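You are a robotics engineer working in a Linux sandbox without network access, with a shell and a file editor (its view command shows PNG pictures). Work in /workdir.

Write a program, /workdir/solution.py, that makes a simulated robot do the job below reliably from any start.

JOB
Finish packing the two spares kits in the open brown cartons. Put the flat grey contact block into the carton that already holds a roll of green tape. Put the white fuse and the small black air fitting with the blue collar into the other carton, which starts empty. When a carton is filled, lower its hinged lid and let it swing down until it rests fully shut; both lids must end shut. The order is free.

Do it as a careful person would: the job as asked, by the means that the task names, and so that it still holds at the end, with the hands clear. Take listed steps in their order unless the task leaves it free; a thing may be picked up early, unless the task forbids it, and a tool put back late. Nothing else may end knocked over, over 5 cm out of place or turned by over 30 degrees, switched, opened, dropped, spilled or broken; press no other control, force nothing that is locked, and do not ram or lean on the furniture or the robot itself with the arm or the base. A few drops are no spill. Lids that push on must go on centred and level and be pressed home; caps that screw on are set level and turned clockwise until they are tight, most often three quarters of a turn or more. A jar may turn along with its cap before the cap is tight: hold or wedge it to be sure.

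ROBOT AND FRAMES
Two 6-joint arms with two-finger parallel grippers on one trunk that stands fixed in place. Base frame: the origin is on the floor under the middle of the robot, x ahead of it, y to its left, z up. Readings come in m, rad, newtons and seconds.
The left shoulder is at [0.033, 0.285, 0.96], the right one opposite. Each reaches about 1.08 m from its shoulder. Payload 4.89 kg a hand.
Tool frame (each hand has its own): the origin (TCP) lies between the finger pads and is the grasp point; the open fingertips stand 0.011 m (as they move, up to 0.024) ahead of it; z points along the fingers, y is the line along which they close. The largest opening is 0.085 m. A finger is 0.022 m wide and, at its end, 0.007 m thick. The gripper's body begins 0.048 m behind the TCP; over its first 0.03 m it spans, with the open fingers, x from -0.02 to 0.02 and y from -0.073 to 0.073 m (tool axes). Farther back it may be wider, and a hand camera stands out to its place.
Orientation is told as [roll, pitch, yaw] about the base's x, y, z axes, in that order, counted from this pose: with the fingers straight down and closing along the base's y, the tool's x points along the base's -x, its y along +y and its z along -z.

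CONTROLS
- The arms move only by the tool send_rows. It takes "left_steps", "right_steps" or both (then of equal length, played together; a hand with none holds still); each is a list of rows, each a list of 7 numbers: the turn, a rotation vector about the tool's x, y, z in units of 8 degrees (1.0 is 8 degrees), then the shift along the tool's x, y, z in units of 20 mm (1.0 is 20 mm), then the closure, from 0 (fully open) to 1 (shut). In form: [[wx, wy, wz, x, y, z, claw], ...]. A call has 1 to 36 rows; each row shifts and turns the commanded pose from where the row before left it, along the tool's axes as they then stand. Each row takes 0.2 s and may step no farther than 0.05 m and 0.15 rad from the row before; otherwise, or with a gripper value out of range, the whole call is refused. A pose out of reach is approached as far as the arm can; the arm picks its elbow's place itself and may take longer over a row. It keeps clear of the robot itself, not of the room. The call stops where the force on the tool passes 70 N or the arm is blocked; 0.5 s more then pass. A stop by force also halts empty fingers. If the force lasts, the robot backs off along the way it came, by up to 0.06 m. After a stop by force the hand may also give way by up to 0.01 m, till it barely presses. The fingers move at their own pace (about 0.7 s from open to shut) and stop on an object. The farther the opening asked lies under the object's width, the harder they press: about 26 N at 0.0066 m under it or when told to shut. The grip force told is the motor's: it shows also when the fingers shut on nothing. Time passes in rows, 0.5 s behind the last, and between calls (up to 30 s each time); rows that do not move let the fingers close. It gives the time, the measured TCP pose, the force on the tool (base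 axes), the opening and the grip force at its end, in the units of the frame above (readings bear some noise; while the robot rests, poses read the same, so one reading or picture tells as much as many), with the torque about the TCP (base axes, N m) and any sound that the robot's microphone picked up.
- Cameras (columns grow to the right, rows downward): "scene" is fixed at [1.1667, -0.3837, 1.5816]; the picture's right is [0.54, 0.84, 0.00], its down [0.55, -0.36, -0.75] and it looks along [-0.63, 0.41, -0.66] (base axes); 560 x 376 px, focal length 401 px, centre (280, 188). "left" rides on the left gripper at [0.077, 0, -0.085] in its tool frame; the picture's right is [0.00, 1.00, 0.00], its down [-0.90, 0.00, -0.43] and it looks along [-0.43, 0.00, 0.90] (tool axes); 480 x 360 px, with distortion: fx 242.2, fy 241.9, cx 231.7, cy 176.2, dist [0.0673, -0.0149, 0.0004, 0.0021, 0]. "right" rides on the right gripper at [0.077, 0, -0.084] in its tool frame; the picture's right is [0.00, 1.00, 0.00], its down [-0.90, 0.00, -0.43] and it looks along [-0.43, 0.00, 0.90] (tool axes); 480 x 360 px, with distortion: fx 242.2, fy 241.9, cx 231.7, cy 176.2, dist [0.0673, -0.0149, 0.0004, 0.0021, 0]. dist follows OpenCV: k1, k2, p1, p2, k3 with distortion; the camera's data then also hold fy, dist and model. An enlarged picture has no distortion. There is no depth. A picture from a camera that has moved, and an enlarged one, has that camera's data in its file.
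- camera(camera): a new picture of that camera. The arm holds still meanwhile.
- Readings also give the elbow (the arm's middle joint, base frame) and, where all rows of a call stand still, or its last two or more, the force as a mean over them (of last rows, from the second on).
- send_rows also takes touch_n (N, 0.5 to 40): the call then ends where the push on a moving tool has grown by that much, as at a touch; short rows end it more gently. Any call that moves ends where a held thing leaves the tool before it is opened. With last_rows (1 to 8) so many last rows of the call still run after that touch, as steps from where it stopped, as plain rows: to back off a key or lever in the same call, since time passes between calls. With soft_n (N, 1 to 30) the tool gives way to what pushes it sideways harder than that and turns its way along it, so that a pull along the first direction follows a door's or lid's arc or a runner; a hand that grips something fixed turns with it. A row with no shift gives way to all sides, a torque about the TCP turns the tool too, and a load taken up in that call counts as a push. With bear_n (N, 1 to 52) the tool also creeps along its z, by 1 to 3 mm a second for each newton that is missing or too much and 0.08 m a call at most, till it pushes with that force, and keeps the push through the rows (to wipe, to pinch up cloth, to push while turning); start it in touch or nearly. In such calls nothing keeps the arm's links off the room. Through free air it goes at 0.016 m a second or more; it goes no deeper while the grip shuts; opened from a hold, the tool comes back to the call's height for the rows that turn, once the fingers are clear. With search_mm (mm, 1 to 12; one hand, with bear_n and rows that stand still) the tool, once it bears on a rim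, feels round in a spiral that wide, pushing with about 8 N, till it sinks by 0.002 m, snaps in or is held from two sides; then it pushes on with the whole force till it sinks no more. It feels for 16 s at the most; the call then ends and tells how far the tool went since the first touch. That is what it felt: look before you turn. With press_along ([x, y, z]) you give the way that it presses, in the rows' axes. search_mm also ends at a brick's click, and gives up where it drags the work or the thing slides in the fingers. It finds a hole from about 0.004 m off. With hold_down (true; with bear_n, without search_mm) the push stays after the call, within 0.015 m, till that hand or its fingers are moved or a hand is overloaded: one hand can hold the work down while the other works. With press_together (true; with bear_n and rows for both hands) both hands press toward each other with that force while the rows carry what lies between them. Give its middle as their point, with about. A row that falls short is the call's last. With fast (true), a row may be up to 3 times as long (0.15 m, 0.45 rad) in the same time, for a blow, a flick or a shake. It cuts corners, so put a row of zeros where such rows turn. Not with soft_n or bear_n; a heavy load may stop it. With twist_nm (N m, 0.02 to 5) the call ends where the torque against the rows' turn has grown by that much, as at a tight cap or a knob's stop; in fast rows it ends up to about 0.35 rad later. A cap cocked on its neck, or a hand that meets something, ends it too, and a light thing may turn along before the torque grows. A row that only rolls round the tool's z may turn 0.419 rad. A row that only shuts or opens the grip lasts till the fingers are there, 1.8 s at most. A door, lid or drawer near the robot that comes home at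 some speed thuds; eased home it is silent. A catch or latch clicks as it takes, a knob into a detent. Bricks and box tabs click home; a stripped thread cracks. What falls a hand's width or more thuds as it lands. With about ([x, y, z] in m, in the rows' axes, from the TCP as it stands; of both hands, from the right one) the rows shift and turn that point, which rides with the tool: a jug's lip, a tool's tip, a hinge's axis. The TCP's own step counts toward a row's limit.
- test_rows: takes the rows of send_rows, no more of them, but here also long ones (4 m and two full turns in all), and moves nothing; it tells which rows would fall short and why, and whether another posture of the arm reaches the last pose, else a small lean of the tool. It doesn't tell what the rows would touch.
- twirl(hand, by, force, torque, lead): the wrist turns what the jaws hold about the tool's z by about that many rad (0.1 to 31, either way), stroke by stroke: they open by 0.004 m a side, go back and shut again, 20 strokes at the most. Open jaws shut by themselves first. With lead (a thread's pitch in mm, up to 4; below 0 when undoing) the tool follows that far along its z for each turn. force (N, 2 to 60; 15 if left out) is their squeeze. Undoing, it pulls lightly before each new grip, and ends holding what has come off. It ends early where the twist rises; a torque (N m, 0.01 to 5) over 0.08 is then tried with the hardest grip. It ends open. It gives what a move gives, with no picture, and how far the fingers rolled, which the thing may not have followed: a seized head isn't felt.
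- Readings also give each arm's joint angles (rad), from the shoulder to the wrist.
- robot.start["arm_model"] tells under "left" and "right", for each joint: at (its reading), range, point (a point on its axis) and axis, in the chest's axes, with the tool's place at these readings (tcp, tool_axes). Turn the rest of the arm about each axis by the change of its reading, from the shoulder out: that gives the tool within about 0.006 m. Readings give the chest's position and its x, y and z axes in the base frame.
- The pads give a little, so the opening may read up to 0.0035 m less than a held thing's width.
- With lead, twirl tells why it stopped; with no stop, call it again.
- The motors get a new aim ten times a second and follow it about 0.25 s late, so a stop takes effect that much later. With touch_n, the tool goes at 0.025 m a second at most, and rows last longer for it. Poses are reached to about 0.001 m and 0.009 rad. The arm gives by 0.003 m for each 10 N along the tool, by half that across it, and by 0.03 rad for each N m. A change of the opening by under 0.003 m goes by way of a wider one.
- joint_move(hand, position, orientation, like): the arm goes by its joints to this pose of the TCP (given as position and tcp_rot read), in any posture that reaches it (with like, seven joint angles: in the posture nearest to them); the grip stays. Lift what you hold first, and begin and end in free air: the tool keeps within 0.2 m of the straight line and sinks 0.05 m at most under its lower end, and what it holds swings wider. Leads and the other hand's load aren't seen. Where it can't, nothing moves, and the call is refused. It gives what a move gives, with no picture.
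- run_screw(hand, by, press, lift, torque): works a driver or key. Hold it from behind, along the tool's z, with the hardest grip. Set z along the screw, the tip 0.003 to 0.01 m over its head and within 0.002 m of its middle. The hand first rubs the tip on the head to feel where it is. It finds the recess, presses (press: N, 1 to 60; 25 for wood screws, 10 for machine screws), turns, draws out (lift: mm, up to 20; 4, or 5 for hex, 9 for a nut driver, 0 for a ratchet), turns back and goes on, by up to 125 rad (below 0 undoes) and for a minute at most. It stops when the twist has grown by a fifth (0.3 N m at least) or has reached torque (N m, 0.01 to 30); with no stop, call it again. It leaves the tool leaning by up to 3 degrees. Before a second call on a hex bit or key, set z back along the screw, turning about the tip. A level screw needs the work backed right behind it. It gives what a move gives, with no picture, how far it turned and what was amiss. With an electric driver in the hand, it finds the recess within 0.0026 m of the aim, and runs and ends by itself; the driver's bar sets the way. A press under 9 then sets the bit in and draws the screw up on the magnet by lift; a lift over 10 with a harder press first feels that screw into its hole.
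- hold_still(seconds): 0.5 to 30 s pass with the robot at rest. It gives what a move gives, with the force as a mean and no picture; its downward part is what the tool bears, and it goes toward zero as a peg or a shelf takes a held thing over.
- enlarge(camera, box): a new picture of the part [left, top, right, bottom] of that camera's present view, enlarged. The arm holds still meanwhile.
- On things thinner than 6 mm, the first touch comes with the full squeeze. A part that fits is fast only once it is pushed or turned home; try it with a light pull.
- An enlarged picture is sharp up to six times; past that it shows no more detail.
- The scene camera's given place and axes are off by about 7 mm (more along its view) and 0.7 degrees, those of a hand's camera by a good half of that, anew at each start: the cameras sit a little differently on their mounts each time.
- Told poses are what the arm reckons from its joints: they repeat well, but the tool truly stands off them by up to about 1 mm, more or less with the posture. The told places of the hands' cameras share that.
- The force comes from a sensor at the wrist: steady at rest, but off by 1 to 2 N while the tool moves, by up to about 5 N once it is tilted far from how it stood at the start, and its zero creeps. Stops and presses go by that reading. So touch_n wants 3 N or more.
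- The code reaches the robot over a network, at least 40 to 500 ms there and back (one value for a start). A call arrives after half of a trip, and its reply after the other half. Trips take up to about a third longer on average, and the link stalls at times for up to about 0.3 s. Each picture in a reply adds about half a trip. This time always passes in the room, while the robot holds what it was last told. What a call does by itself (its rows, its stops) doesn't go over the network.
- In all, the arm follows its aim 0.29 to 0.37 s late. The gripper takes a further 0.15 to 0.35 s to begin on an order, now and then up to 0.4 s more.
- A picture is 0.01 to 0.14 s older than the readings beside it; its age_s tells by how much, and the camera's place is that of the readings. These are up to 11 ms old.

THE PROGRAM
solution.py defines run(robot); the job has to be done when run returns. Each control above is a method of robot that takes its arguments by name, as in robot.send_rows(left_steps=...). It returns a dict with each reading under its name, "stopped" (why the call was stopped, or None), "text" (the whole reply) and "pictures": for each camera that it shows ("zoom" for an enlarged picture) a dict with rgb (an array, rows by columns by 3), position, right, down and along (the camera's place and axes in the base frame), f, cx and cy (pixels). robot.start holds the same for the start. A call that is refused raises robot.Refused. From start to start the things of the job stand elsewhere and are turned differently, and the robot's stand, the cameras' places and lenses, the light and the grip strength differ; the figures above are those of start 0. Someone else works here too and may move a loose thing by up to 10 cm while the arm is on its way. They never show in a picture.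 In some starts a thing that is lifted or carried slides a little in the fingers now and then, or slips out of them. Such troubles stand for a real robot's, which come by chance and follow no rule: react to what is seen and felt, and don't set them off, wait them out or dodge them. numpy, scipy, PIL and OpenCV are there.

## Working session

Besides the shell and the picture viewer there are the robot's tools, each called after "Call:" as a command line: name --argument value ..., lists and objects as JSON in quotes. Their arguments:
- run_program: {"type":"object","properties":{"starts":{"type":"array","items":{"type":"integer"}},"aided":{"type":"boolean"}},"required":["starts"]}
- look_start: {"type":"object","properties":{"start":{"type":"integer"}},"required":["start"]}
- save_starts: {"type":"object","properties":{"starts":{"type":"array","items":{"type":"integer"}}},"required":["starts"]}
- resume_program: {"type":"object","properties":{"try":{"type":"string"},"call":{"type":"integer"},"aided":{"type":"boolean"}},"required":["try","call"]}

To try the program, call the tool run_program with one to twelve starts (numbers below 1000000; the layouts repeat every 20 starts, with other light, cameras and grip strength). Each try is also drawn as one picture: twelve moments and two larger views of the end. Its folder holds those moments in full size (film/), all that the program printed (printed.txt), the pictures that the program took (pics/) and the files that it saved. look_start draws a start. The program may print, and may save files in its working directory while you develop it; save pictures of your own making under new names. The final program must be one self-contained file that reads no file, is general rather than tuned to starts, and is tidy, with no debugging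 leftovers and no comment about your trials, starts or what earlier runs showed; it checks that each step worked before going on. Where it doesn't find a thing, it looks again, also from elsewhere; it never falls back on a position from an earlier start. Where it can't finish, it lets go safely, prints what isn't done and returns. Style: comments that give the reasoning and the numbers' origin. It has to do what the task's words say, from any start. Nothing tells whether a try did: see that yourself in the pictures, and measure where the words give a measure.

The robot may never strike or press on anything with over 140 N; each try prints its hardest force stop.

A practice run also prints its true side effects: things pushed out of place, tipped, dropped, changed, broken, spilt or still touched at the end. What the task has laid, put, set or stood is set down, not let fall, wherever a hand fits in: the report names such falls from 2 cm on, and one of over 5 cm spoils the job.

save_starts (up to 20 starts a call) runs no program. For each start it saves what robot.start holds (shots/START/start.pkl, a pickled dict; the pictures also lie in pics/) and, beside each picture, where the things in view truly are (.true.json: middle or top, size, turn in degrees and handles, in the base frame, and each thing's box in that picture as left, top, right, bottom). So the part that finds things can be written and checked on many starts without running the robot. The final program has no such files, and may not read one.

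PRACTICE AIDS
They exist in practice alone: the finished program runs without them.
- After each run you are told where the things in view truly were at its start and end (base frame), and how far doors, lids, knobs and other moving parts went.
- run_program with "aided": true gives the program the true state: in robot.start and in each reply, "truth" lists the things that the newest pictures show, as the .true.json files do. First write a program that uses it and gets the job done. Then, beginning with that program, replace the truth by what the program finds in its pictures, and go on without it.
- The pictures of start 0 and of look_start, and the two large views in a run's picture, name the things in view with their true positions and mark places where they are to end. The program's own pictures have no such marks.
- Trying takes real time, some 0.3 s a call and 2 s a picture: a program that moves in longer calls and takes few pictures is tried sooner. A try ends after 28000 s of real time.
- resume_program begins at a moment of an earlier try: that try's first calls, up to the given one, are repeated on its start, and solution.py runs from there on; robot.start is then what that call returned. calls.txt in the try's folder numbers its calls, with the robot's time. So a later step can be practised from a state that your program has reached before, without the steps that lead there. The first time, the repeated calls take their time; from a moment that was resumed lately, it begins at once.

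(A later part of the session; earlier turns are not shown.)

View /workdir/dev/v.png

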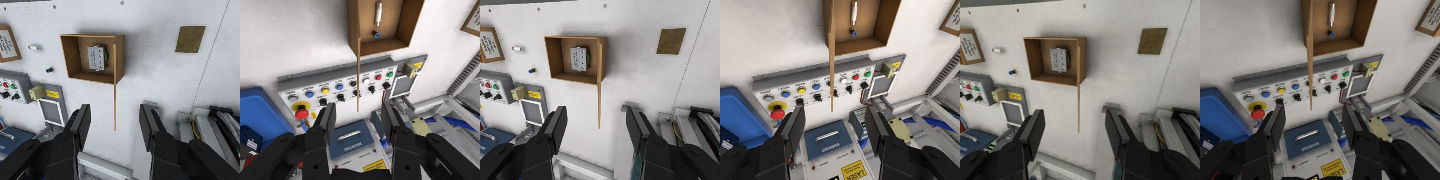

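```bash
cd /workdir; ls; ls dev; cat dev/build.sh; cat dev/a_head.py dev/b_vision.py
```

```text
dev
pics
runs
shots
solution.py
start0
a_head.py
b_vision.py
build.sh
c_parts.py
d_hand.py
e_plan.py
ed.py
f_job.py
final.py
g_log.py
gv.py
lib0.py
lib1.py
m_left_0.png
m_left_10.png
m_right_0.png
m_right_10.png
m_scene_0.png
m_scene_10.png
plan0.py
show.sh
t1.py
t2.py
t3.py
t4.py
t5.py
t6.py
t7.py
t8.py
t9.py
tv.py
v.png
#!/bin/sh
cd /workdir
cat dev/a_head.py dev/b_vision.py dev/c_parts.py dev/d_hand.py dev/e_plan.py dev/f_job.py > dev/final.py
if [ "$1" = log ]; then cat dev/final.py dev/g_log.py > solution.py; else cp dev/final.py solution.py; fi
"""Pack two spares kits: three parts go into two cartons, then both lids are shut.

Lengths are in m and angles in rad, in the base frame, unless a comment says otherwise.
"""
import contextlib
import copy
import functools
import itertools
from dataclasses import dataclass, field, replace

import cv2
import numpy as np
from scipy import ndimage
from scipy.spatial.transform import Rotation

deg = np.radians
UP = np.array([0.0, 0.0, 1.0])

# Sizes of the things of the job.
CARTON = np.array([0.124, 0.160, 0.076])  # outside: along the hinge, toward the hinge, high
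WALL, FLOOR = 0.004, 0.003
LID = np.array([0.124, 0.166, 0.003])     # along the hinge, from the hinge, thick
HINGE = np.array([0.0, 0.080, 0.077])     # from the middle of the carton's underside
TAPE = np.array([0.062, 0.062, 0.019])
BLOCK, FITTING, FUSE = "contact block", "air fitting", "fuse"
# Along the part, across it, high.
SIZES = {BLOCK: np.array([0.076, 0.052, 0.016]), FITTING: np.array([0.018, 0.018, 0.024]),
         FUSE: np.array([0.051, 0.014, 0.014])}
BLOCK_BODY = np.array([0.066, 0.052, 0.013])  # without its two clips
LYING_COLLAR = np.array([0.010, 0.0, 0.008])  # from the middle of a lying fitting's underside

# Only the first guess for a bench's height: the cartons' size in the pictures
# gives the real one, and the fingertips feel for it before each grip.
USUAL_BENCH = 0.80
MAX_OPENING = 0.085


# ---------------------------------------------------------------- geometry

def turn(axis, angle):
    return Rotation.from_euler(axis, angle).as_matrix()


def wrap(angle, period=2 * np.pi):
    return (angle + period / 2) % period - period / 2


CORNERS = np.array(list(itertools.product((-0.5, 0.5), repeat=3)))


@dataclass
class Box:
    centre: np.ndarray
    axes: np.ndarray
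    size: np.ndarray

    def corners(self):
        return self.centre + (CORNERS * self.size) @ self.axes.T

    def distance(self, points):
        """Distance of points from the box, below zero inside it."""
        beyond = np.abs((points - self.centre) @ self.axes) - self.size / 2
        return np.linalg.norm(np.maximum(beyond, 0), axis=-1) + np.minimum(beyond.max(axis=-1), 0)


def standing_box(foot, yaw, size):
    return Box(foot + UP * size[2] / 2, turn("z", yaw), size)


@dataclass
class Carton:
    """Its own axes: x along the hinge, y toward the hinge, z up."""
    foot: np.ndarray   # middle of the underside
    yaw: float
    lid: float         # 0 is shut

    def point(self, local):
        return self.foot + np.asarray(local) @ turn("z", self.yaw).T

    def body(self):
        return standing_box(self.foot, self.yaw, CARTON)

    def lid_axes(self, angle):
        """Columns: along the hinge, from the free edge to the hinge, out of the lid's back."""
        return turn("z", self.yaw) @ turn("x", -angle)

    def lid_box(self):
        axes = self.lid_axes(self.lid)
        return Box(self.point(HINGE) + axes @ [0, -LID[1] / 2, LID[2] / 2], axes, LID)

    def wall_distance(self, points):
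        """Distance from the four walls; the hollow is taken as open at both ends."""
        hollow = Box(self.foot, turn("z", self.yaw), np.append(CARTON[:2] - 2 * WALL, 9.0))
        return np.maximum(self.body().distance(points), -hollow.distance(points))


def tip_ahead(opening):
    """How far the fingertips stand ahead of the TCP.

    Each finger swings on a 57.5 mm link; that gives the stated 11 mm open and 24 mm shut.
    """
    return np.sqrt(0.0575 ** 2 - (opening / 2 - 0.0055) ** 2) - 0.033


def finger_outline(opening):
    """Corner points of one finger's outer side, tip first (tool frame, x and y > 0).

    Taken from pictures of the gripper in profile, at three openings.
    """
    half, tip = opening / 2, tip_ahead(opening)
    return np.array([[0.011, half, tip], [0.011, half + 0.007, tip], [0.011, half + 0.014, tip - 0.010],
                     [0.015, half + 0.015, tip - 0.040], [0.012, half + 0.034, tip - 0.048],
                     [0.020, 0.065 + 0.09 * opening, tip - 0.092], [0.020, 0.060, tip - 0.100]])



@dataclass
class Part:
    name: str
    foot: np.ndarray   # middle of the underside
    yaw: float         # of its length
    upright: bool = False  # a fitting on its base, which can be gripped from any side

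    def box(self):
        lying = self.name == FITTING and not self.upright
        return standing_box(self.foot, self.yaw, SIZES[self.name][::-1] if lying else SIZES[self.name])

    def collar(self):
        return self.foot + (UP * SIZES[FITTING][2] if self.upright else turn("z", self.yaw) @ LYING_COLLAR)

# ---------------------------------------------------------------- pictures

class View:
    """A picture with its camera. Colours are scaled so that the lit bench reads (1, 1, 1)."""

    def __init__(self, picture):
        self.origin = np.array(picture["position"], float)
        self.axes = np.array([picture["right"], picture["down"], picture["along"]], float)
        self.focal = np.array([picture["f"], picture.get("fy", picture["f"])])
        self.centre = np.array([picture["cx"], picture["cy"]]) - 0.5  # as an array index
        self.dist = picture.get("dist")
        rgb = np.asarray(picture["rgb"], np.float32)
        self.shape = rgb.shape[:2]
        # The white bench is the brightest large thing in view; clipped pixels tell no colour.
        usable = rgb[rgb.max(axis=2) < 253]
        level = usable.min(axis=1)
        self.rgb = rgb / np.median(usable[level >= np.percentile(level, 88)], axis=0)
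        self.hidden = np.zeros(self.shape, bool)  # pixels to be left out

    def project(self, points):
        seen = (np.asarray(points) - self.origin) @ self.axes.T
        flat = seen[..., :2] / np.maximum(seen[..., 2:], 0.01)
        if self.dist is not None:
            k1, k2, p1, p2, k3 = self.dist
            x, y = np.moveaxis(np.clip(flat, -1.2, 1.2), -1, 0)  # the series fails beyond the picture
            r2 = x * x + y * y
            radial = r2 * (k1 + r2 * (k2 + r2 * k3))
            flat = flat + np.stack([x * radial + 2 * p1 * x * y + p2 * (r2 + 2 * x * x),
                                    y * radial + 2 * p2 * x * y + p1 * (r2 + 2 * y * y)], axis=-1)
        return flat * self.focal + self.centre

    def on_level(self, pixel, height):
        """Where the ray of a pixel meets a level plane, with the distortion left out."""
        ray = np.append((pixel - self.centre) / self.focal, 1.0) @ self.axes
        return self.origin + ray * (height - self.origin[2]) / min(ray[2], -1e-3)

    def cover(self, solids, grow=0):
        """Mask of the pixels that convex solids, given by their corners, cover."""
        mask = np.zeros(self.shape, np.uint8)
        for corners in solids:
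            pixels = np.clip(self.project(corners), -4000, 4000).round().astype(np.int32)
            cv2.fillConvexPoly(mask, cv2.convexHull(pixels), 1)
        if grow:
            mask = cv2.dilate(mask, np.ones((2 * grow + 1,) * 2, np.uint8))
        return mask > 0

    def bare(self):
        """Mask of the bare bench: the largest pale smooth region, and any other that is half as large."""
        shade = cv2.medianBlur(cv2.GaussianBlur(np.log(self.rgb[..., 2] + 0.05), (0, 0), 1.0), 5)  # without scratches
        smooth = (np.hypot(*np.gradient(shade)) < 0.02) & colourless(self.rgb) & (self.rgb[..., 1] > 0.5)
        labels, _ = ndimage.label(ndimage.binary_opening(smooth, iterations=3))
        areas = np.bincount(labels.ravel(), weights=((labels > 0) & (self.rgb[..., 1] > 0.8)).ravel())
        return areas[labels] > areas.max() / 2

    def without(self, solids, grow=0):
        """The same view with what the solids cover left out."""
        view = copy.copy(self)
        view.hidden = self.hidden | self.cover(solids, grow)
        return view

    def only_into(self, carton):
        """The same view with all but a carton's mouth left out."""
        view = copy.copy(self)
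        mouth = Box(carton.point(UP * CARTON[2]), turn("z", carton.yaw), CARTON * [1, 1, 0])
        view.hidden = self.hidden | ~self.cover([mouth.corners()])
        return view


def pick_up(image, pixels, outside=0.0):
    """The image's values at a 2-D array of pixel places."""
    return cv2.remap(image.astype(np.float32, copy=False), pixels.astype(np.float32), None,
                     cv2.INTER_LINEAR, borderValue=(outside,) * 3)


def colourless(rgb):
    return np.ptp(rgb, axis=-1) < 0.24 * rgb[..., 1]  # the block has 0.1, tape and card over 0.35


def colour_masks(rgb):
    """Card, tape and collar by their channel ratios, which shade leaves alone.

    As log(r/g), log(g/b): card is about (0.35, 0.5), tape (-0.5, 0.45), the collar (-0.6, -0.6).
    """
    r, g, b = np.moveaxis(np.log(rgb + 0.02), -1, 0)
    return {"brown": (r - g > 0.17) & (r - g < 0.75) & (g - b > 0.2) & (rgb[..., 0] > 0.12),
            "green": (g - r > 0.2) & (g - b > 0.2) & (rgb[..., 1] > 0.12),
            "blue": (b - r > 0.35) & (b - g > 0.15) & (rgb[..., 2] > 0.2)}


def fit_outline(view, signal, solids, values, spread, reaches):
    """Move a model until its outline lies where the signal falls off.

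    solids(values) gives the corners of the model's boxes; spread is how far each value may be
    off; reaches are the search lengths in pixels, one round each. Returns the values and the
    share of the outline in view that lies on an edge.
    """
    values, spread = np.array(values, float), np.array(spread, float)
    signal = cv2.GaussianBlur(signal.astype(np.float32), (0, 0), 0.8)
    along = np.linspace(0.08, 0.92, 14)[:, None]
    share = 0.0
    for reach in reaches:
        boxes = np.array(solids(values))
        hulls = [cv2.convexHull(view.project(box).astype(np.float32), returnPoints=False)[:, 0] for box in boxes]
        which, first, second = np.array([(k, a, b) for k, hull in enumerate(hulls)
                                         for a, b in zip(hull, np.roll(hull, -1))]).T

        def outline(boxes):
            return view.project(boxes[which, first][:, None] * (1 - along) + boxes[which, second][:, None] * along)

        pixels = outline(boxes)
        tangent = np.gradient(pixels, axis=1).reshape(-1, 2)
        length = np.linalg.norm(tangent, axis=1, keepdims=True)
        normal = tangent[:, ::-1] * [1, -1] / np.maximum(length, 1e-6)
        pixels = pixels.reshape(-1, 2)
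        steps = np.arange(-reach - 1, reach + 1.1, 0.5)
        across = pixels[:, None] + steps[:, None] * normal[:, None]
        inner = pick_up(view.cover(boxes), (pixels + 3 * normal)[None])[0] > 0.5
        usable = ~inner & (length[:, 0] > 0.4) & (pick_up(view.hidden, across, 1.0).max(axis=1) < 0.5)
        fall = -np.gradient(pick_up(signal, across), 0.5, axis=1)
        # Of two like edges the nearer one counts; the middle of its slope gives the place.
        peak = np.argmax(fall * (1 - 0.4 * (steps / steps[-1]) ** 2), axis=1)
        top = fall[np.arange(len(fall)), peak]
        slope = np.maximum(fall - top[:, None] / 2, 0) * (np.abs(steps - steps[peak][:, None]) < 2.1)
        offset = slope @ steps / (slope.sum(axis=1) + 1e-9)
        found = usable & (top > 0.04)
        if found.sum() < 20:
            return values, 0.0
        gain = np.stack([((outline(np.array(solids(values + change))).reshape(-1, 2) - pixels) * normal).sum(axis=1)
                         for change in np.diag(spread / 100)], axis=1)[found] * 100
        move = np.zeros(len(values))
        for width in np.geomspace(reach, max(0.7, reach / 5), 6):  # strays count less and less
            weight = 1 / (1 + ((offset[found] - gain @ move) / width) ** 2) ** 2
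            move = np.linalg.solve((gain.T * weight) @ gain + np.eye(len(values)), (gain.T * weight) @ offset[found])
        values += move * spread
        share = np.sum(np.abs(offset[found] - gain @ move) < 1.5) / usable.sum()
    return values, share


def camera_offset(view, tcp, axes, opening):
    """How far the hand camera sits off its told place (tool frame), by where it sees the fingertips."""
    # The last 20 mm of a pad: 22 mm wide, 6.5 mm thick, with 4 mm off the tip's two corners.
    pad = np.array([[side * x, opening / 2 + y, tip_ahead(opening) - z] for side in (-1, 1)
                    for y in (0, 0.0065) for x, z in ((0.011, 0.020), (0.011, 0.004), (0.007, 0))])

    def tips(offset):
        return [tcp + (pad * [1, side, 1] - offset) @ axes.T for side in (-1, 1)]
    dark = -np.clip(view.rgb.mean(axis=2), 0.3, 1.0)  # the pads' own shades lie under 0.3
    return fit_outline(view, dark, tips, [0, 0, 0], [0.003] * 3, (14, 10, 6, 3, 3))


def carton_solids(*cartons):
    return [box.corners() for carton in cartons for box in (carton.body(), carton.lid_box())]


def rough_cartons(view, bench):
    """Open cartons among the brown patches of a view, to about 1 cm; the best match first."""
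    brown = cv2.morphologyEx(colour_masks(cv2.blur(view.rgb, (3, 3)))["brown"].astype(np.uint8),
                             cv2.MORPH_CLOSE, np.ones((5, 5), np.uint8))
    labels, count = ndimage.label(ndimage.binary_fill_holes(brown))  # labels and contents are holes
    found = []
    for label in range(1, count + 1):
        patch = (labels == label) & ~view.hidden
        if patch.sum() < 600:
            continue
        middle = view.on_level(np.array(ndimage.center_of_mass(patch))[::-1], bench + CARTON[2])
        if not 0.25 < middle[0] < 1.1 or abs(middle[1]) > 0.8:  # out of both arms' reach
            continue

        def as_carton(values):
            return Carton(np.array([values[0], values[1], bench]), values[2], values[3])

        def overlap(values):
            model = view.cover(carton_solids(as_carton(values))) & ~view.hidden
            return np.count_nonzero(model & patch) / np.count_nonzero(model | patch)

        # An open lid leans back a little and draws the patch's middle some 4 cm toward the hinge.
        seeds = [np.array([middle[0] + 0.04 * np.sin(yaw), middle[1] - 0.04 * np.cos(yaw), yaw, deg(110)])
                 for yaw in deg(np.arange(0, 360, 30))]
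        climbs = [climb(overlap, seed, [0.02, 0.02, 0.15, 0.1], 2) for seed in seeds]
        score, values = climb(overlap, max(climbs, key=lambda c: c[0])[1], [0.005, 0.005, 0.04, 0.04], 2)
        if score > 0.7:
            found.append((score, as_carton(values)))
    return [carton for _, carton in sorted(found, key=lambda f: -f[0])]


def climb(score, values, steps, rounds):
    """Step each value up or down while the score rises; halve the steps each round."""
    best = score(values)
    for shrink in 0.5 ** np.arange(rounds):
        moves = np.vstack([np.diag(steps), -np.diag(steps)]) * shrink
        for _ in range(8):
            before = best
            for move in moves:
                trial = score(values + move)
                if trial > best:
                    best, values = trial, values + move
            if best == before:
                break
    return best, values


def fit_carton(view, guess):
    """The carton near a guess, to about 1 mm, and the share of its outline that matches."""
    def as_carton(values):
        return Carton(values[:3], values[3], values[4])
    # Red less blue is zero on all greys, lit or shaded, and 0.2 to 0.45 on card.
    warmth = np.clip(view.rgb[..., 0] - view.rgb[..., 2], 0, 0.35) * 2
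    values, share = fit_outline(view, warmth, lambda values: carton_solids(as_carton(values)),
                                [*guess.foot, guess.yaw, guess.lid], [0.01, 0.01, 0.004, 0.05, 0.05],
                                (24, 18, 12, 8, 5, 3, 3))
    return as_carton(values), share



def card_overlap(view, carton):
    """How well the card in a view and a carton's outline cover each other, from 0 to 1."""
    card = ndimage.binary_fill_holes(colour_masks(cv2.blur(view.rgb, (3, 3)))["brown"] | view.hidden) & ~view.hidden
    model = view.cover(carton_solids(carton)) & ~view.hidden
    labels, _ = ndimage.label(card)
    card = np.isin(labels, labels[model & card])  # other brown things do not count
    return np.count_nonzero(model & card) / max(np.count_nonzero(model | card), 1)


def stands_at(view, carton):
    """Whether a view from just above a carton shows it where it is thought to be."""
    now, share = fit_carton(view, carton)
    return share > 0.6 and np.linalg.norm((now.foot - carton.foot)[:2]) < 0.008


def refit_lid(view, carton):
    """The carton as it now stands, with its lid at any angle."""
    guess = max((replace(carton, lid=lid) for lid in deg(np.arange(0, 150, 10))),
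                key=lambda guess: card_overlap(view, guess))
    return fit_carton(view, guess)[0]
```

```bash
cd /workdir; cat dev/c_parts.py dev/d_hand.py
```

```text
# ---------------------------------------------------------------- finding the parts

class Patch:
    """A view redrawn from straight above at one height: 1 mm a pixel, rows along u, columns along v."""

    def __init__(self, view, centre, yaw, reach):
        steps = np.arange(-round(reach * 1000), round(reach * 1000) + 1) / 1000
        u, v = turn("z", yaw).T[:2]
        self.view = view
        self.points = centre + steps[:, None, None] * u + steps[None, :, None] * v
        self.pixels = view.project(self.points).astype(np.float32)
        self.rgb = pick_up(view.rgb, self.pixels)
        self.seen = ndimage.minimum_filter(pick_up(view.hidden, self.pixels, 1.0) < 0.01, 5)

    def bare(self):
        return (pick_up(self.view.bare, self.pixels) > 0.5) & self.seen

    def slopes(self, full):
        """Change of shade per mm along u and v, as a share of a full edge's: no edge counts more."""
        # The blue channel sets the grey and white parts off best.
        shade = np.log(cv2.GaussianBlur(self.rgb[..., 2], (0, 0), 0.7) + 0.05)
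        return np.clip(np.array(np.gradient(shade)) / full, -1, 1) * self.seen

    def plain(self, darkest, brightest=np.inf):
        """Mask of what is colourless and of a brightness between two limits."""
        return colourless(self.rgb) & (self.rgb[..., 1] > darkest) & (self.rgb[..., 1] < brightest) & self.seen


def mean_at(image, u, v, length, width):
    """For every pixel, the mean over a rectangle whose middle lies (u, v) pixels from it."""
    return np.roll(cv2.blur(image.astype(np.float32), (width, length)), (-u, -v), axis=(0, 1))


def on_bare_bench(patch, length, width):
    """How well a rectangle stands free: 1 if a 4 mm frame around it is nearly all bare bench, 0 if half is."""
    def in_frame(mask):
        return (mean_at(mask, 0, 0, length + 8, width + 8) * (length + 8) * (width + 8)
                - mean_at(mask, 0, 0, length, width) * length * width)
    return np.clip((in_frame(patch.bare()) / (in_frame(patch.seen) + 10) - 0.5) / 0.3, 0, 1)


def block_score(patch, close):
    """A grey top of 66 x 52 mm with a straight edge on all four sides."""
    along, across = patch.slopes(0.05)
    edges = ([np.abs(mean_at(along, u, 0, 1, 45)) for u in (-33, 33)]
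             + [np.abs(mean_at(across, 0, v, 59, 1)) for v in (-26, 26)])
    edges = [0.2 * edge + 0.8 * ndimage.maximum_filter(edge, 3) for edge in edges]  # 1 mm of play
    grey = mean_at(patch.plain(0.1 if close else 0.25, 0.85), 0, 0, 61, 47)
    score = (np.min(edges, axis=0) + np.mean(edges, axis=0)) / 2 * grey ** 3
    return score if close else score * on_bare_bench(patch, 91, 75)


def fuse_score(patch, close):
    """Two chrome caps, 41 mm apart and streaked along the axis, with a smooth white body between them."""
    along, across = np.abs(patch.slopes(0.1))
    streaks = [mean_at(across, u, v, 11, 7) for u in (-20, 20) for v in (-4, 4)]
    rims = [mean_at(along, u, 0, 17, 9) for u in (-20, 20)]  # a long edge has streaks, but none of these
    caps = np.minimum((np.min(streaks, axis=0) + np.mean(streaks, axis=0)) / 2, 2.5 * np.min(rims, axis=0))
    busy = np.hypot(along, across)
    around = [mean_at(busy, u, 0, 5, 15) for u in (-39, 39)] + [mean_at(busy, 0, v, 45, 5) for v in (-15, 15)]
    unrest = (np.sort(around, axis=0)[-2] + mean_at(busy, 0, 0, 15, 5)) / 2  # one side may lie near something
    score = (caps - unrest) / (caps + 0.15) * mean_at(patch.plain(0.3 if close else 0.7), 0, 0, 21, 7)
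    return score if close else score * on_bare_bench(patch, 63, 29)


def match_shape(view, name, foot, reach, yaws, close=False):
    """The best match of the block or the fuse within reach of a place, and its score (1 at best).

    In a close view the hand takes up to 60 % of the light, and the bench is too shaded to be told.
    """
    score, height = (block_score, BLOCK_BODY[2]) if name == BLOCK else (fuse_score, SIZES[FUSE][2] / 2)
    rim = 50  # pixels that the rectangles need around a middle
    peaks = []
    for yaw in yaws:
        patch = Patch(view, foot + UP * height, yaw, reach + rim / 1000)
        scores = score(patch, close)[rim:-rim, rim:-rim]
        peaks.append([scores.max(), *patch.points[rim:-rim, rim:-rim].reshape(-1, 3)[scores.argmax()], yaw])
    peaks = np.array(peaks)
    best = peaks[peaks[:, 0].argmax()]
    # The score has a flat top, so the turns that match nearly as well are averaged.
    like = np.linalg.norm(peaks[:, 1:4] - best[1:4], axis=1) < 0.006
    weights = np.maximum(peaks[:, 0] - best[0] + 0.1, 0) * like
    yaw = best[4] + np.average(wrap(peaks[:, 4] - best[4], np.pi), weights=weights)
    return best[0], Part(name, np.average(peaks[:, 1:4], axis=0, weights=weights) - UP * height, wrap(yaw, np.pi))


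def find_collar(view, near, reach, close=False):
    """The middle of the collar-sized blue spot nearest to a point, at that point's height, or None."""
    patch = Patch(view, near, 0.0, reach + 0.035)
    blue = colour_masks(patch.rgb)["blue"] & patch.seen
    labels, _ = ndimage.label(ndimage.binary_fill_holes(ndimage.binary_closing(blue, iterations=2)))
    cut_off = ndimage.binary_dilation(~patch.seen, iterations=3, border_value=1)
    likely = np.ones(labels.shape) if close else on_bare_bench(patch, 45, 45)
    spots = []
    for label, box in enumerate(ndimage.find_objects(labels), 1):
        spot = labels[box] == label
        # The collar is 15 mm across: 180 square mm face on, 40 edge on. Push buttons have 380 and more.
        if (25 < spot.sum() < 340 and 9 < max(spot.shape) < 30
                and not cut_off[box][spot].any() and likely[box][spot].mean() > 0.3):
            spots.append(patch.points[box][spot].mean(axis=0))
    return min(spots, key=lambda spot: np.linalg.norm(spot - near), default=None)


def find_fitting(view, foot, reach):
    """The fitting nearest to a place, standing or lying, or None."""
    collar = find_collar(view, foot + UP * SIZES[FITTING][2], reach)
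    if collar is None:
        return None
    standing = Part(FITTING, collar - UP * SIZES[FITTING][2], 0.0, upright=True)
    # Were it lying, the collar would be lower on the same ray, and the black body
    # would show outside the outline of a standing one.
    ray = (collar - view.origin) / (collar - view.origin)[2]
    low = collar + ray * (LYING_COLLAR[2] - SIZES[FITTING][2])
    patch = Patch(view, low, 0.0, 0.022)
    black = (patch.rgb.max(axis=2) < 0.4) & (patch.rgb[..., 2] > 0.7 * patch.rgb[..., 0]) & patch.seen
    sight_lines = patch.points[black][:, None] + ray * np.linspace(-0.008, 0.016, 9)[:, None]
    if np.sum(standing.box().distance(sight_lines).min(axis=1) > 0) < 25:  # of the body's 150 square mm
        return standing
    toward = low - patch.points[black].mean(axis=0)
    yaw = np.arctan2(toward[1], toward[0])
    return Part(FITTING, low - turn("z", yaw) @ LYING_COLLAR, yaw)


def find_part(view, name, foot, reach):
    """A part within reach of a place, in a view from above, or None."""
    if name == FITTING:
        return find_fitting(view, foot, reach)
    _, rough = match_shape(view, name, foot, reach, deg(np.arange(0, 180, 7.5)))
    score, part = match_shape(view, name, rough.foot, 0.005, rough.yaw + deg(np.arange(-12, 13, 2)))
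    return part if score > 0.4 else None  # the parts score 0.55 and more, other things up to 0.35


def shift_from(view, part):
    """How far a part lies from where it was, in a view from close by; None if it is gone or turned."""
    if part.name == FITTING:
        collar = find_collar(view, part.collar(), 0.015, close=True)
        return None if collar is None else collar - part.collar()
    score, now = match_shape(view, part.name, part.foot, 0.015, part.yaw + deg(np.arange(-15, 16, 3)), close=True)
    return now.foot - part.foot if score > 0.25 and abs(wrap(now.yaw - part.yaw, np.pi)) < deg(9) else None


def find_tape(view, carton):
    """The middle of the top of the green roll in an open carton, or None."""
    patch = Patch(view.only_into(carton), carton.point(UP * (FLOOR + TAPE[2] / 2)), carton.yaw, CARTON[1] / 2)
    roll = ndimage.binary_fill_holes(ndimage.binary_opening(colour_masks(patch.rgb)["green"] & patch.seen))
    if roll.sum() < 500:  # of its 3000 square mm
        return None
    return patch.points[roll].mean(axis=0) + UP * TAPE[2] / 2


def find_packed(view, carton, name):
    """A part in an open carton, by its colour alone, so that it may lie in any way; or None."""
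    height = SIZES[name][2]
    patch = Patch(view.only_into(carton), carton.point(UP * (FLOOR + height)), carton.yaw, 0.11)
    mask = colour_masks(patch.rgb)["blue"] & patch.seen if name == FITTING else patch.plain(0.25)
    # The label and the bench may show past the rim, but only as thin strips.
    labels, count = ndimage.label(ndimage.binary_opening(mask, iterations=1 if name == FITTING else 3))
    if count == 0:
        return None
    spot = labels == 1 + np.bincount(labels.ravel())[1:].argmax()
    if spot.sum() < {BLOCK: 800, FUSE: 150, FITTING: 20}[name]:  # square mm: what shows at the least
        return None
    return Part(name, patch.points[spot].mean(axis=0) - UP * height, carton.yaw, upright=name == FITTING)


class Clutter:
    """Whatever is not bare bench around a part. One picture tells no heights, so anything on
    the line of sight to such a pixel may be solid."""

    def __init__(self, view, part, cartons):
        own = replace(part.box(), size=part.box().size + 0.012)  # with its shadow
        patch = Patch(view.without([own.corners()]).without(carton_solids(*cartons), grow=14), part.foot, 0.0, 0.16)
        self.bare = patch.bare()
        things = ndimage.binary_opening(patch.seen & ~self.bare, iterations=3)
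        labels, _ = ndimage.label(things)
        # What is no larger than the block is one of the low parts; the rest may be the control panel.
        large = things & (np.bincount(labels.ravel())[labels] > 6000)
        self.gaps = [ndimage.distance_transform_edt(~mask) / 1000 if mask.any() else np.ones(mask.shape)
                     for mask in (things, large)]
        self.points, self.eye = patch.points, view.origin

    def distance(self, points, tall):
        """Distance of points from all things taken as 25 mm high, or from the large ones taken as 80 mm."""
        corner = self.points[0, 0]
        height = points[..., 2] - corner[2]
        scale = np.maximum(1 - height / (self.eye[2] - corner[2]), 0.1)
        behind = self.eye[:2] + (points[..., :2] - self.eye[:2]) / scale[..., None]
        gap = ndimage.map_coordinates(self.gaps[tall], np.moveaxis((behind - corner[:2]) * 1000, -1, 0),
                                      order=0, cval=1.0)
        return np.maximum(gap * scale, height - (0.080 if tall else 0.025))


# ---------------------------------------------------------------- the hands

# A pose is [x, y, z, yaw, lean, tilt] of the TCP. With all angles zero the fingers point down and
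# close along y. Lean swings the wrist toward the hand's camera, tilt toward one of the fingers.

def tool_axes(poses):
    yaw, lean, tilt = np.moveaxis(np.asarray(poses)[..., 3:], -1, 0)
    return Rotation.from_euler("yxz", np.stack([-lean, tilt, yaw], axis=-1)).as_matrix() @ np.diag([-1, 1, -1])


def moved(pose, shift):
    return pose + np.append(shift, [0, 0, 0])


def pose_with(point, at, yaw, lean, tilt=0.0):
    """The pose that puts a point of the tool frame at a place."""
    pose = np.array([*at, yaw, lean, tilt])
    return moved(pose, -tool_axes(pose) @ point)


def in_steps(way, step):
    """The poses along a way, at most a step and 0.12 rad apart (a row may turn 0.15)."""
    poses = [way[0]]
    for start, end in zip(way, way[1:]):
        count = max(np.linalg.norm((end - start)[:3]) / step, np.linalg.norm((end - start)[3:]) / 0.12)
        poses.extend(np.linspace(start, end, max(int(np.ceil(count)), 1) + 1)[1:])
    return np.array(poses)


def hand_points(opening):
    """Points at most 6 mm apart on the edges of fingers, cable box and camera (tool frame)."""
    lines = [finger_outline(opening) * [x, y, 1] for x in (-1, 1) for y in (-1, 1)]
    for y in (-1, 1):
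        lines.append(np.array([[-0.056, 0.018, -0.086], [-0.056, 0.018, -0.124]]) * [1, y, 1])
        lines.append(np.array([[0.040, 0.005, -0.115], [0.070, 0.014, -0.097], [0.090, 0.014, -0.083],
                               [0.102, 0.014, -0.107]]) * [1, y, 1])
    return np.vstack([np.linspace(a, b, int(np.linalg.norm(b - a) / 0.006) + 2)
                      for line in lines for a, b in zip(line, line[1:])])


class Setback(Exception):
    """A step did not work; the message says what was seen or felt."""


class Hand:
    def __init__(self, robot, name):
        self.robot, self.name = robot, name
        self.side = 1 if name == "left" else -1
        self.base = np.array(robot.start["chest position"]) + [0.06, self.side * 0.42, 0]  # on the first joint's axis
        self.closure = 0.0
        self.least_opening = 0.0  # under this, what it holds is gone
        self.lens_offset, self.lens_share = np.zeros(3), 0.25
        self.read(robot.start)
        self.calibrate(robot.start["pictures"][name])

    def read(self, reply):
        pitch, tilt, yaw = Rotation.from_euler("xyz", reply[f"{self.name}_tcp_rot"]).as_euler("yxz")
        self.pose = np.array([*reply[f"{self.name}_position"], yaw, -pitch, tilt])
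        self.opening = reply[f"{self.name}_gripper_width"]

    def send(self, rows, **options):
        try:
            reply = self.robot.send_rows(**{f"{self.name}_steps": rows}, **options)
        except self.robot.Refused as refusal:
            raise Setback(f"a move was refused ({refusal})") from refusal
        self.read(reply)
        return reply["stopped"]

    def move(self, way, step=0.04, touch=None):
        """Go through the poses, a step to a row. With touch (N), stop at a contact and return True."""
        poses = in_steps([self.pose, *way], step)[1:]
        while len(poses):
            stretch = np.vstack([self.pose, poses[:36]])  # as many rows as a call takes
            axes = tool_axes(stretch)
            turns = Rotation.from_matrix(axes[:-1].transpose(0, 2, 1) @ axes[1:]).as_rotvec()
            shifts = np.einsum("nij,ni->nj", axes[:-1], np.diff(stretch[:, :3], axis=0))
            rows = np.column_stack([turns / deg(8), shifts / 0.02, np.full(len(turns), self.closure)])
            stopped = self.send(rows.tolist(), **({"touch_n": touch} if touch else {}))
            if self.least_opening and self.opening < self.least_opening:
                self.least_opening = 0.0
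                raise Setback("it slipped out of the fingers")
            if stopped and "left the tool" in stopped:  # this stop can come a call after the opening has told
                rest = poses[np.linalg.norm(poses - self.pose, axis=1).argmin():]
                return self.move(rest, step, touch)
            if stopped and touch and "as was asked" in stopped:
                return True
            if stopped:
                raise Setback(f"the {self.name} arm {stopped}")
            if np.linalg.norm((self.pose - stretch[-1])[:3]) > 0.008:
                raise Setback(f"the {self.name} arm fell short")
            poses = poses[36:]
        return False

    def feel_down(self, pose, beyond=0.012):
        """Sink to the first contact, which is expected at a pose; returns how far above it that was."""
        # A stop acts 0.3 s late, so the last stretch goes in rows of 1.5 mm: about 7 N more at the most.
        if not (self.move([moved(pose, UP * 0.006)], step=0.004, touch=4)
                or self.move([moved(pose, -UP * beyond)], step=0.0015, touch=3)):
            raise Setback("the hand met nothing where it should have")
        return self.pose[2] - pose[2]

    def open_to(self, opening):
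        self.least_opening = 0.0
        self.closure = float(np.clip(1 - opening / MAX_OPENING, 0, 1))
        self.send([[0, 0, 0, 0, 0, 0, self.closure]])

    def calibrate(self, picture):
        """Keep the camera offset from the picture that shows the fingertips most clearly."""
        offset, share = camera_offset(View(picture), self.pose[:3], tool_axes(self.pose), self.opening)
        if share > self.lens_share and np.linalg.norm(offset) < 0.015:
            self.lens_offset, self.lens_share = offset, share

    def view(self, picture):
        view, axes = View(picture), tool_axes(self.pose)
        view.origin = view.origin + axes @ self.lens_offset
        outline = finger_outline(self.opening)
        root = outline[3] * [1, 0, 1] + [0, self.opening / 2, 0]
        pieces = (np.vstack([outline[:4], root]), np.vstack([outline[3:], root, [0.02, 0, -0.07]]))
        return view.without([self.pose[:3] + (np.vstack([piece, piece * [-1, 1, 1]]) * [1, y, 1]) @ axes.T
                             for piece in pieces for y in (-1, 1)], grow=3)

    def picture(self):
        return self.robot.camera(camera=self.name)["pictures"][self.name]

    def enlarged_view(self):
        """The middle of the picture above the fingertips, in which a far point on the tool's axis lies."""
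        return self.view(self.robot.enlarge(camera=self.name, box=[92, 20, 372, 230])["pictures"]["zoom"])

    def wrist(self, poses):
        """Balls that fill the wrist (middles, radii) and the reach to spare, for an array of poses.

        The lengths are the arm model's: the wrist's last two axes cross 0.242 m behind the TCP and
        0.134 m beside the arm's plane; 0.1 m from there a link of 0.127 m runs out to the forearm.
        Upper arm and forearm are 0.817 m together.
        """
        along = tool_axes(poses)[:, :, 2]
        crossing = poses[:, :3] - 0.242 * along
        out = crossing - self.base
        swing = np.arctan2(out[:, 1], out[:, 0]) + self.side * np.arcsin(
            np.minimum(0.134 / np.hypot(out[:, 0], out[:, 1]), 1))
        ahead = np.column_stack([np.cos(swing), np.sin(swing), np.zeros(len(poses))])
        normal = np.cross(UP, ahead)
        link = np.cross(along, normal)
        bend = crossing - 0.1 * link / np.linalg.norm(link, axis=1, keepdims=True)
        stretch = np.hypot(((bend - self.base) * ahead).sum(axis=1), (bend - self.base)[:, 2])
        middles = [crossing + back * along for back in (0.12, 0.08, 0.04, 0)] + [(crossing + bend) / 2]
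        middles += [bend + self.side * out * normal for out in (0, 0.04, 0.08, 0.127)]
        return np.stack(middles, axis=1), np.array([0.042] * 3 + [0.05] * 5 + [0.065]), 0.817 - stretch
```

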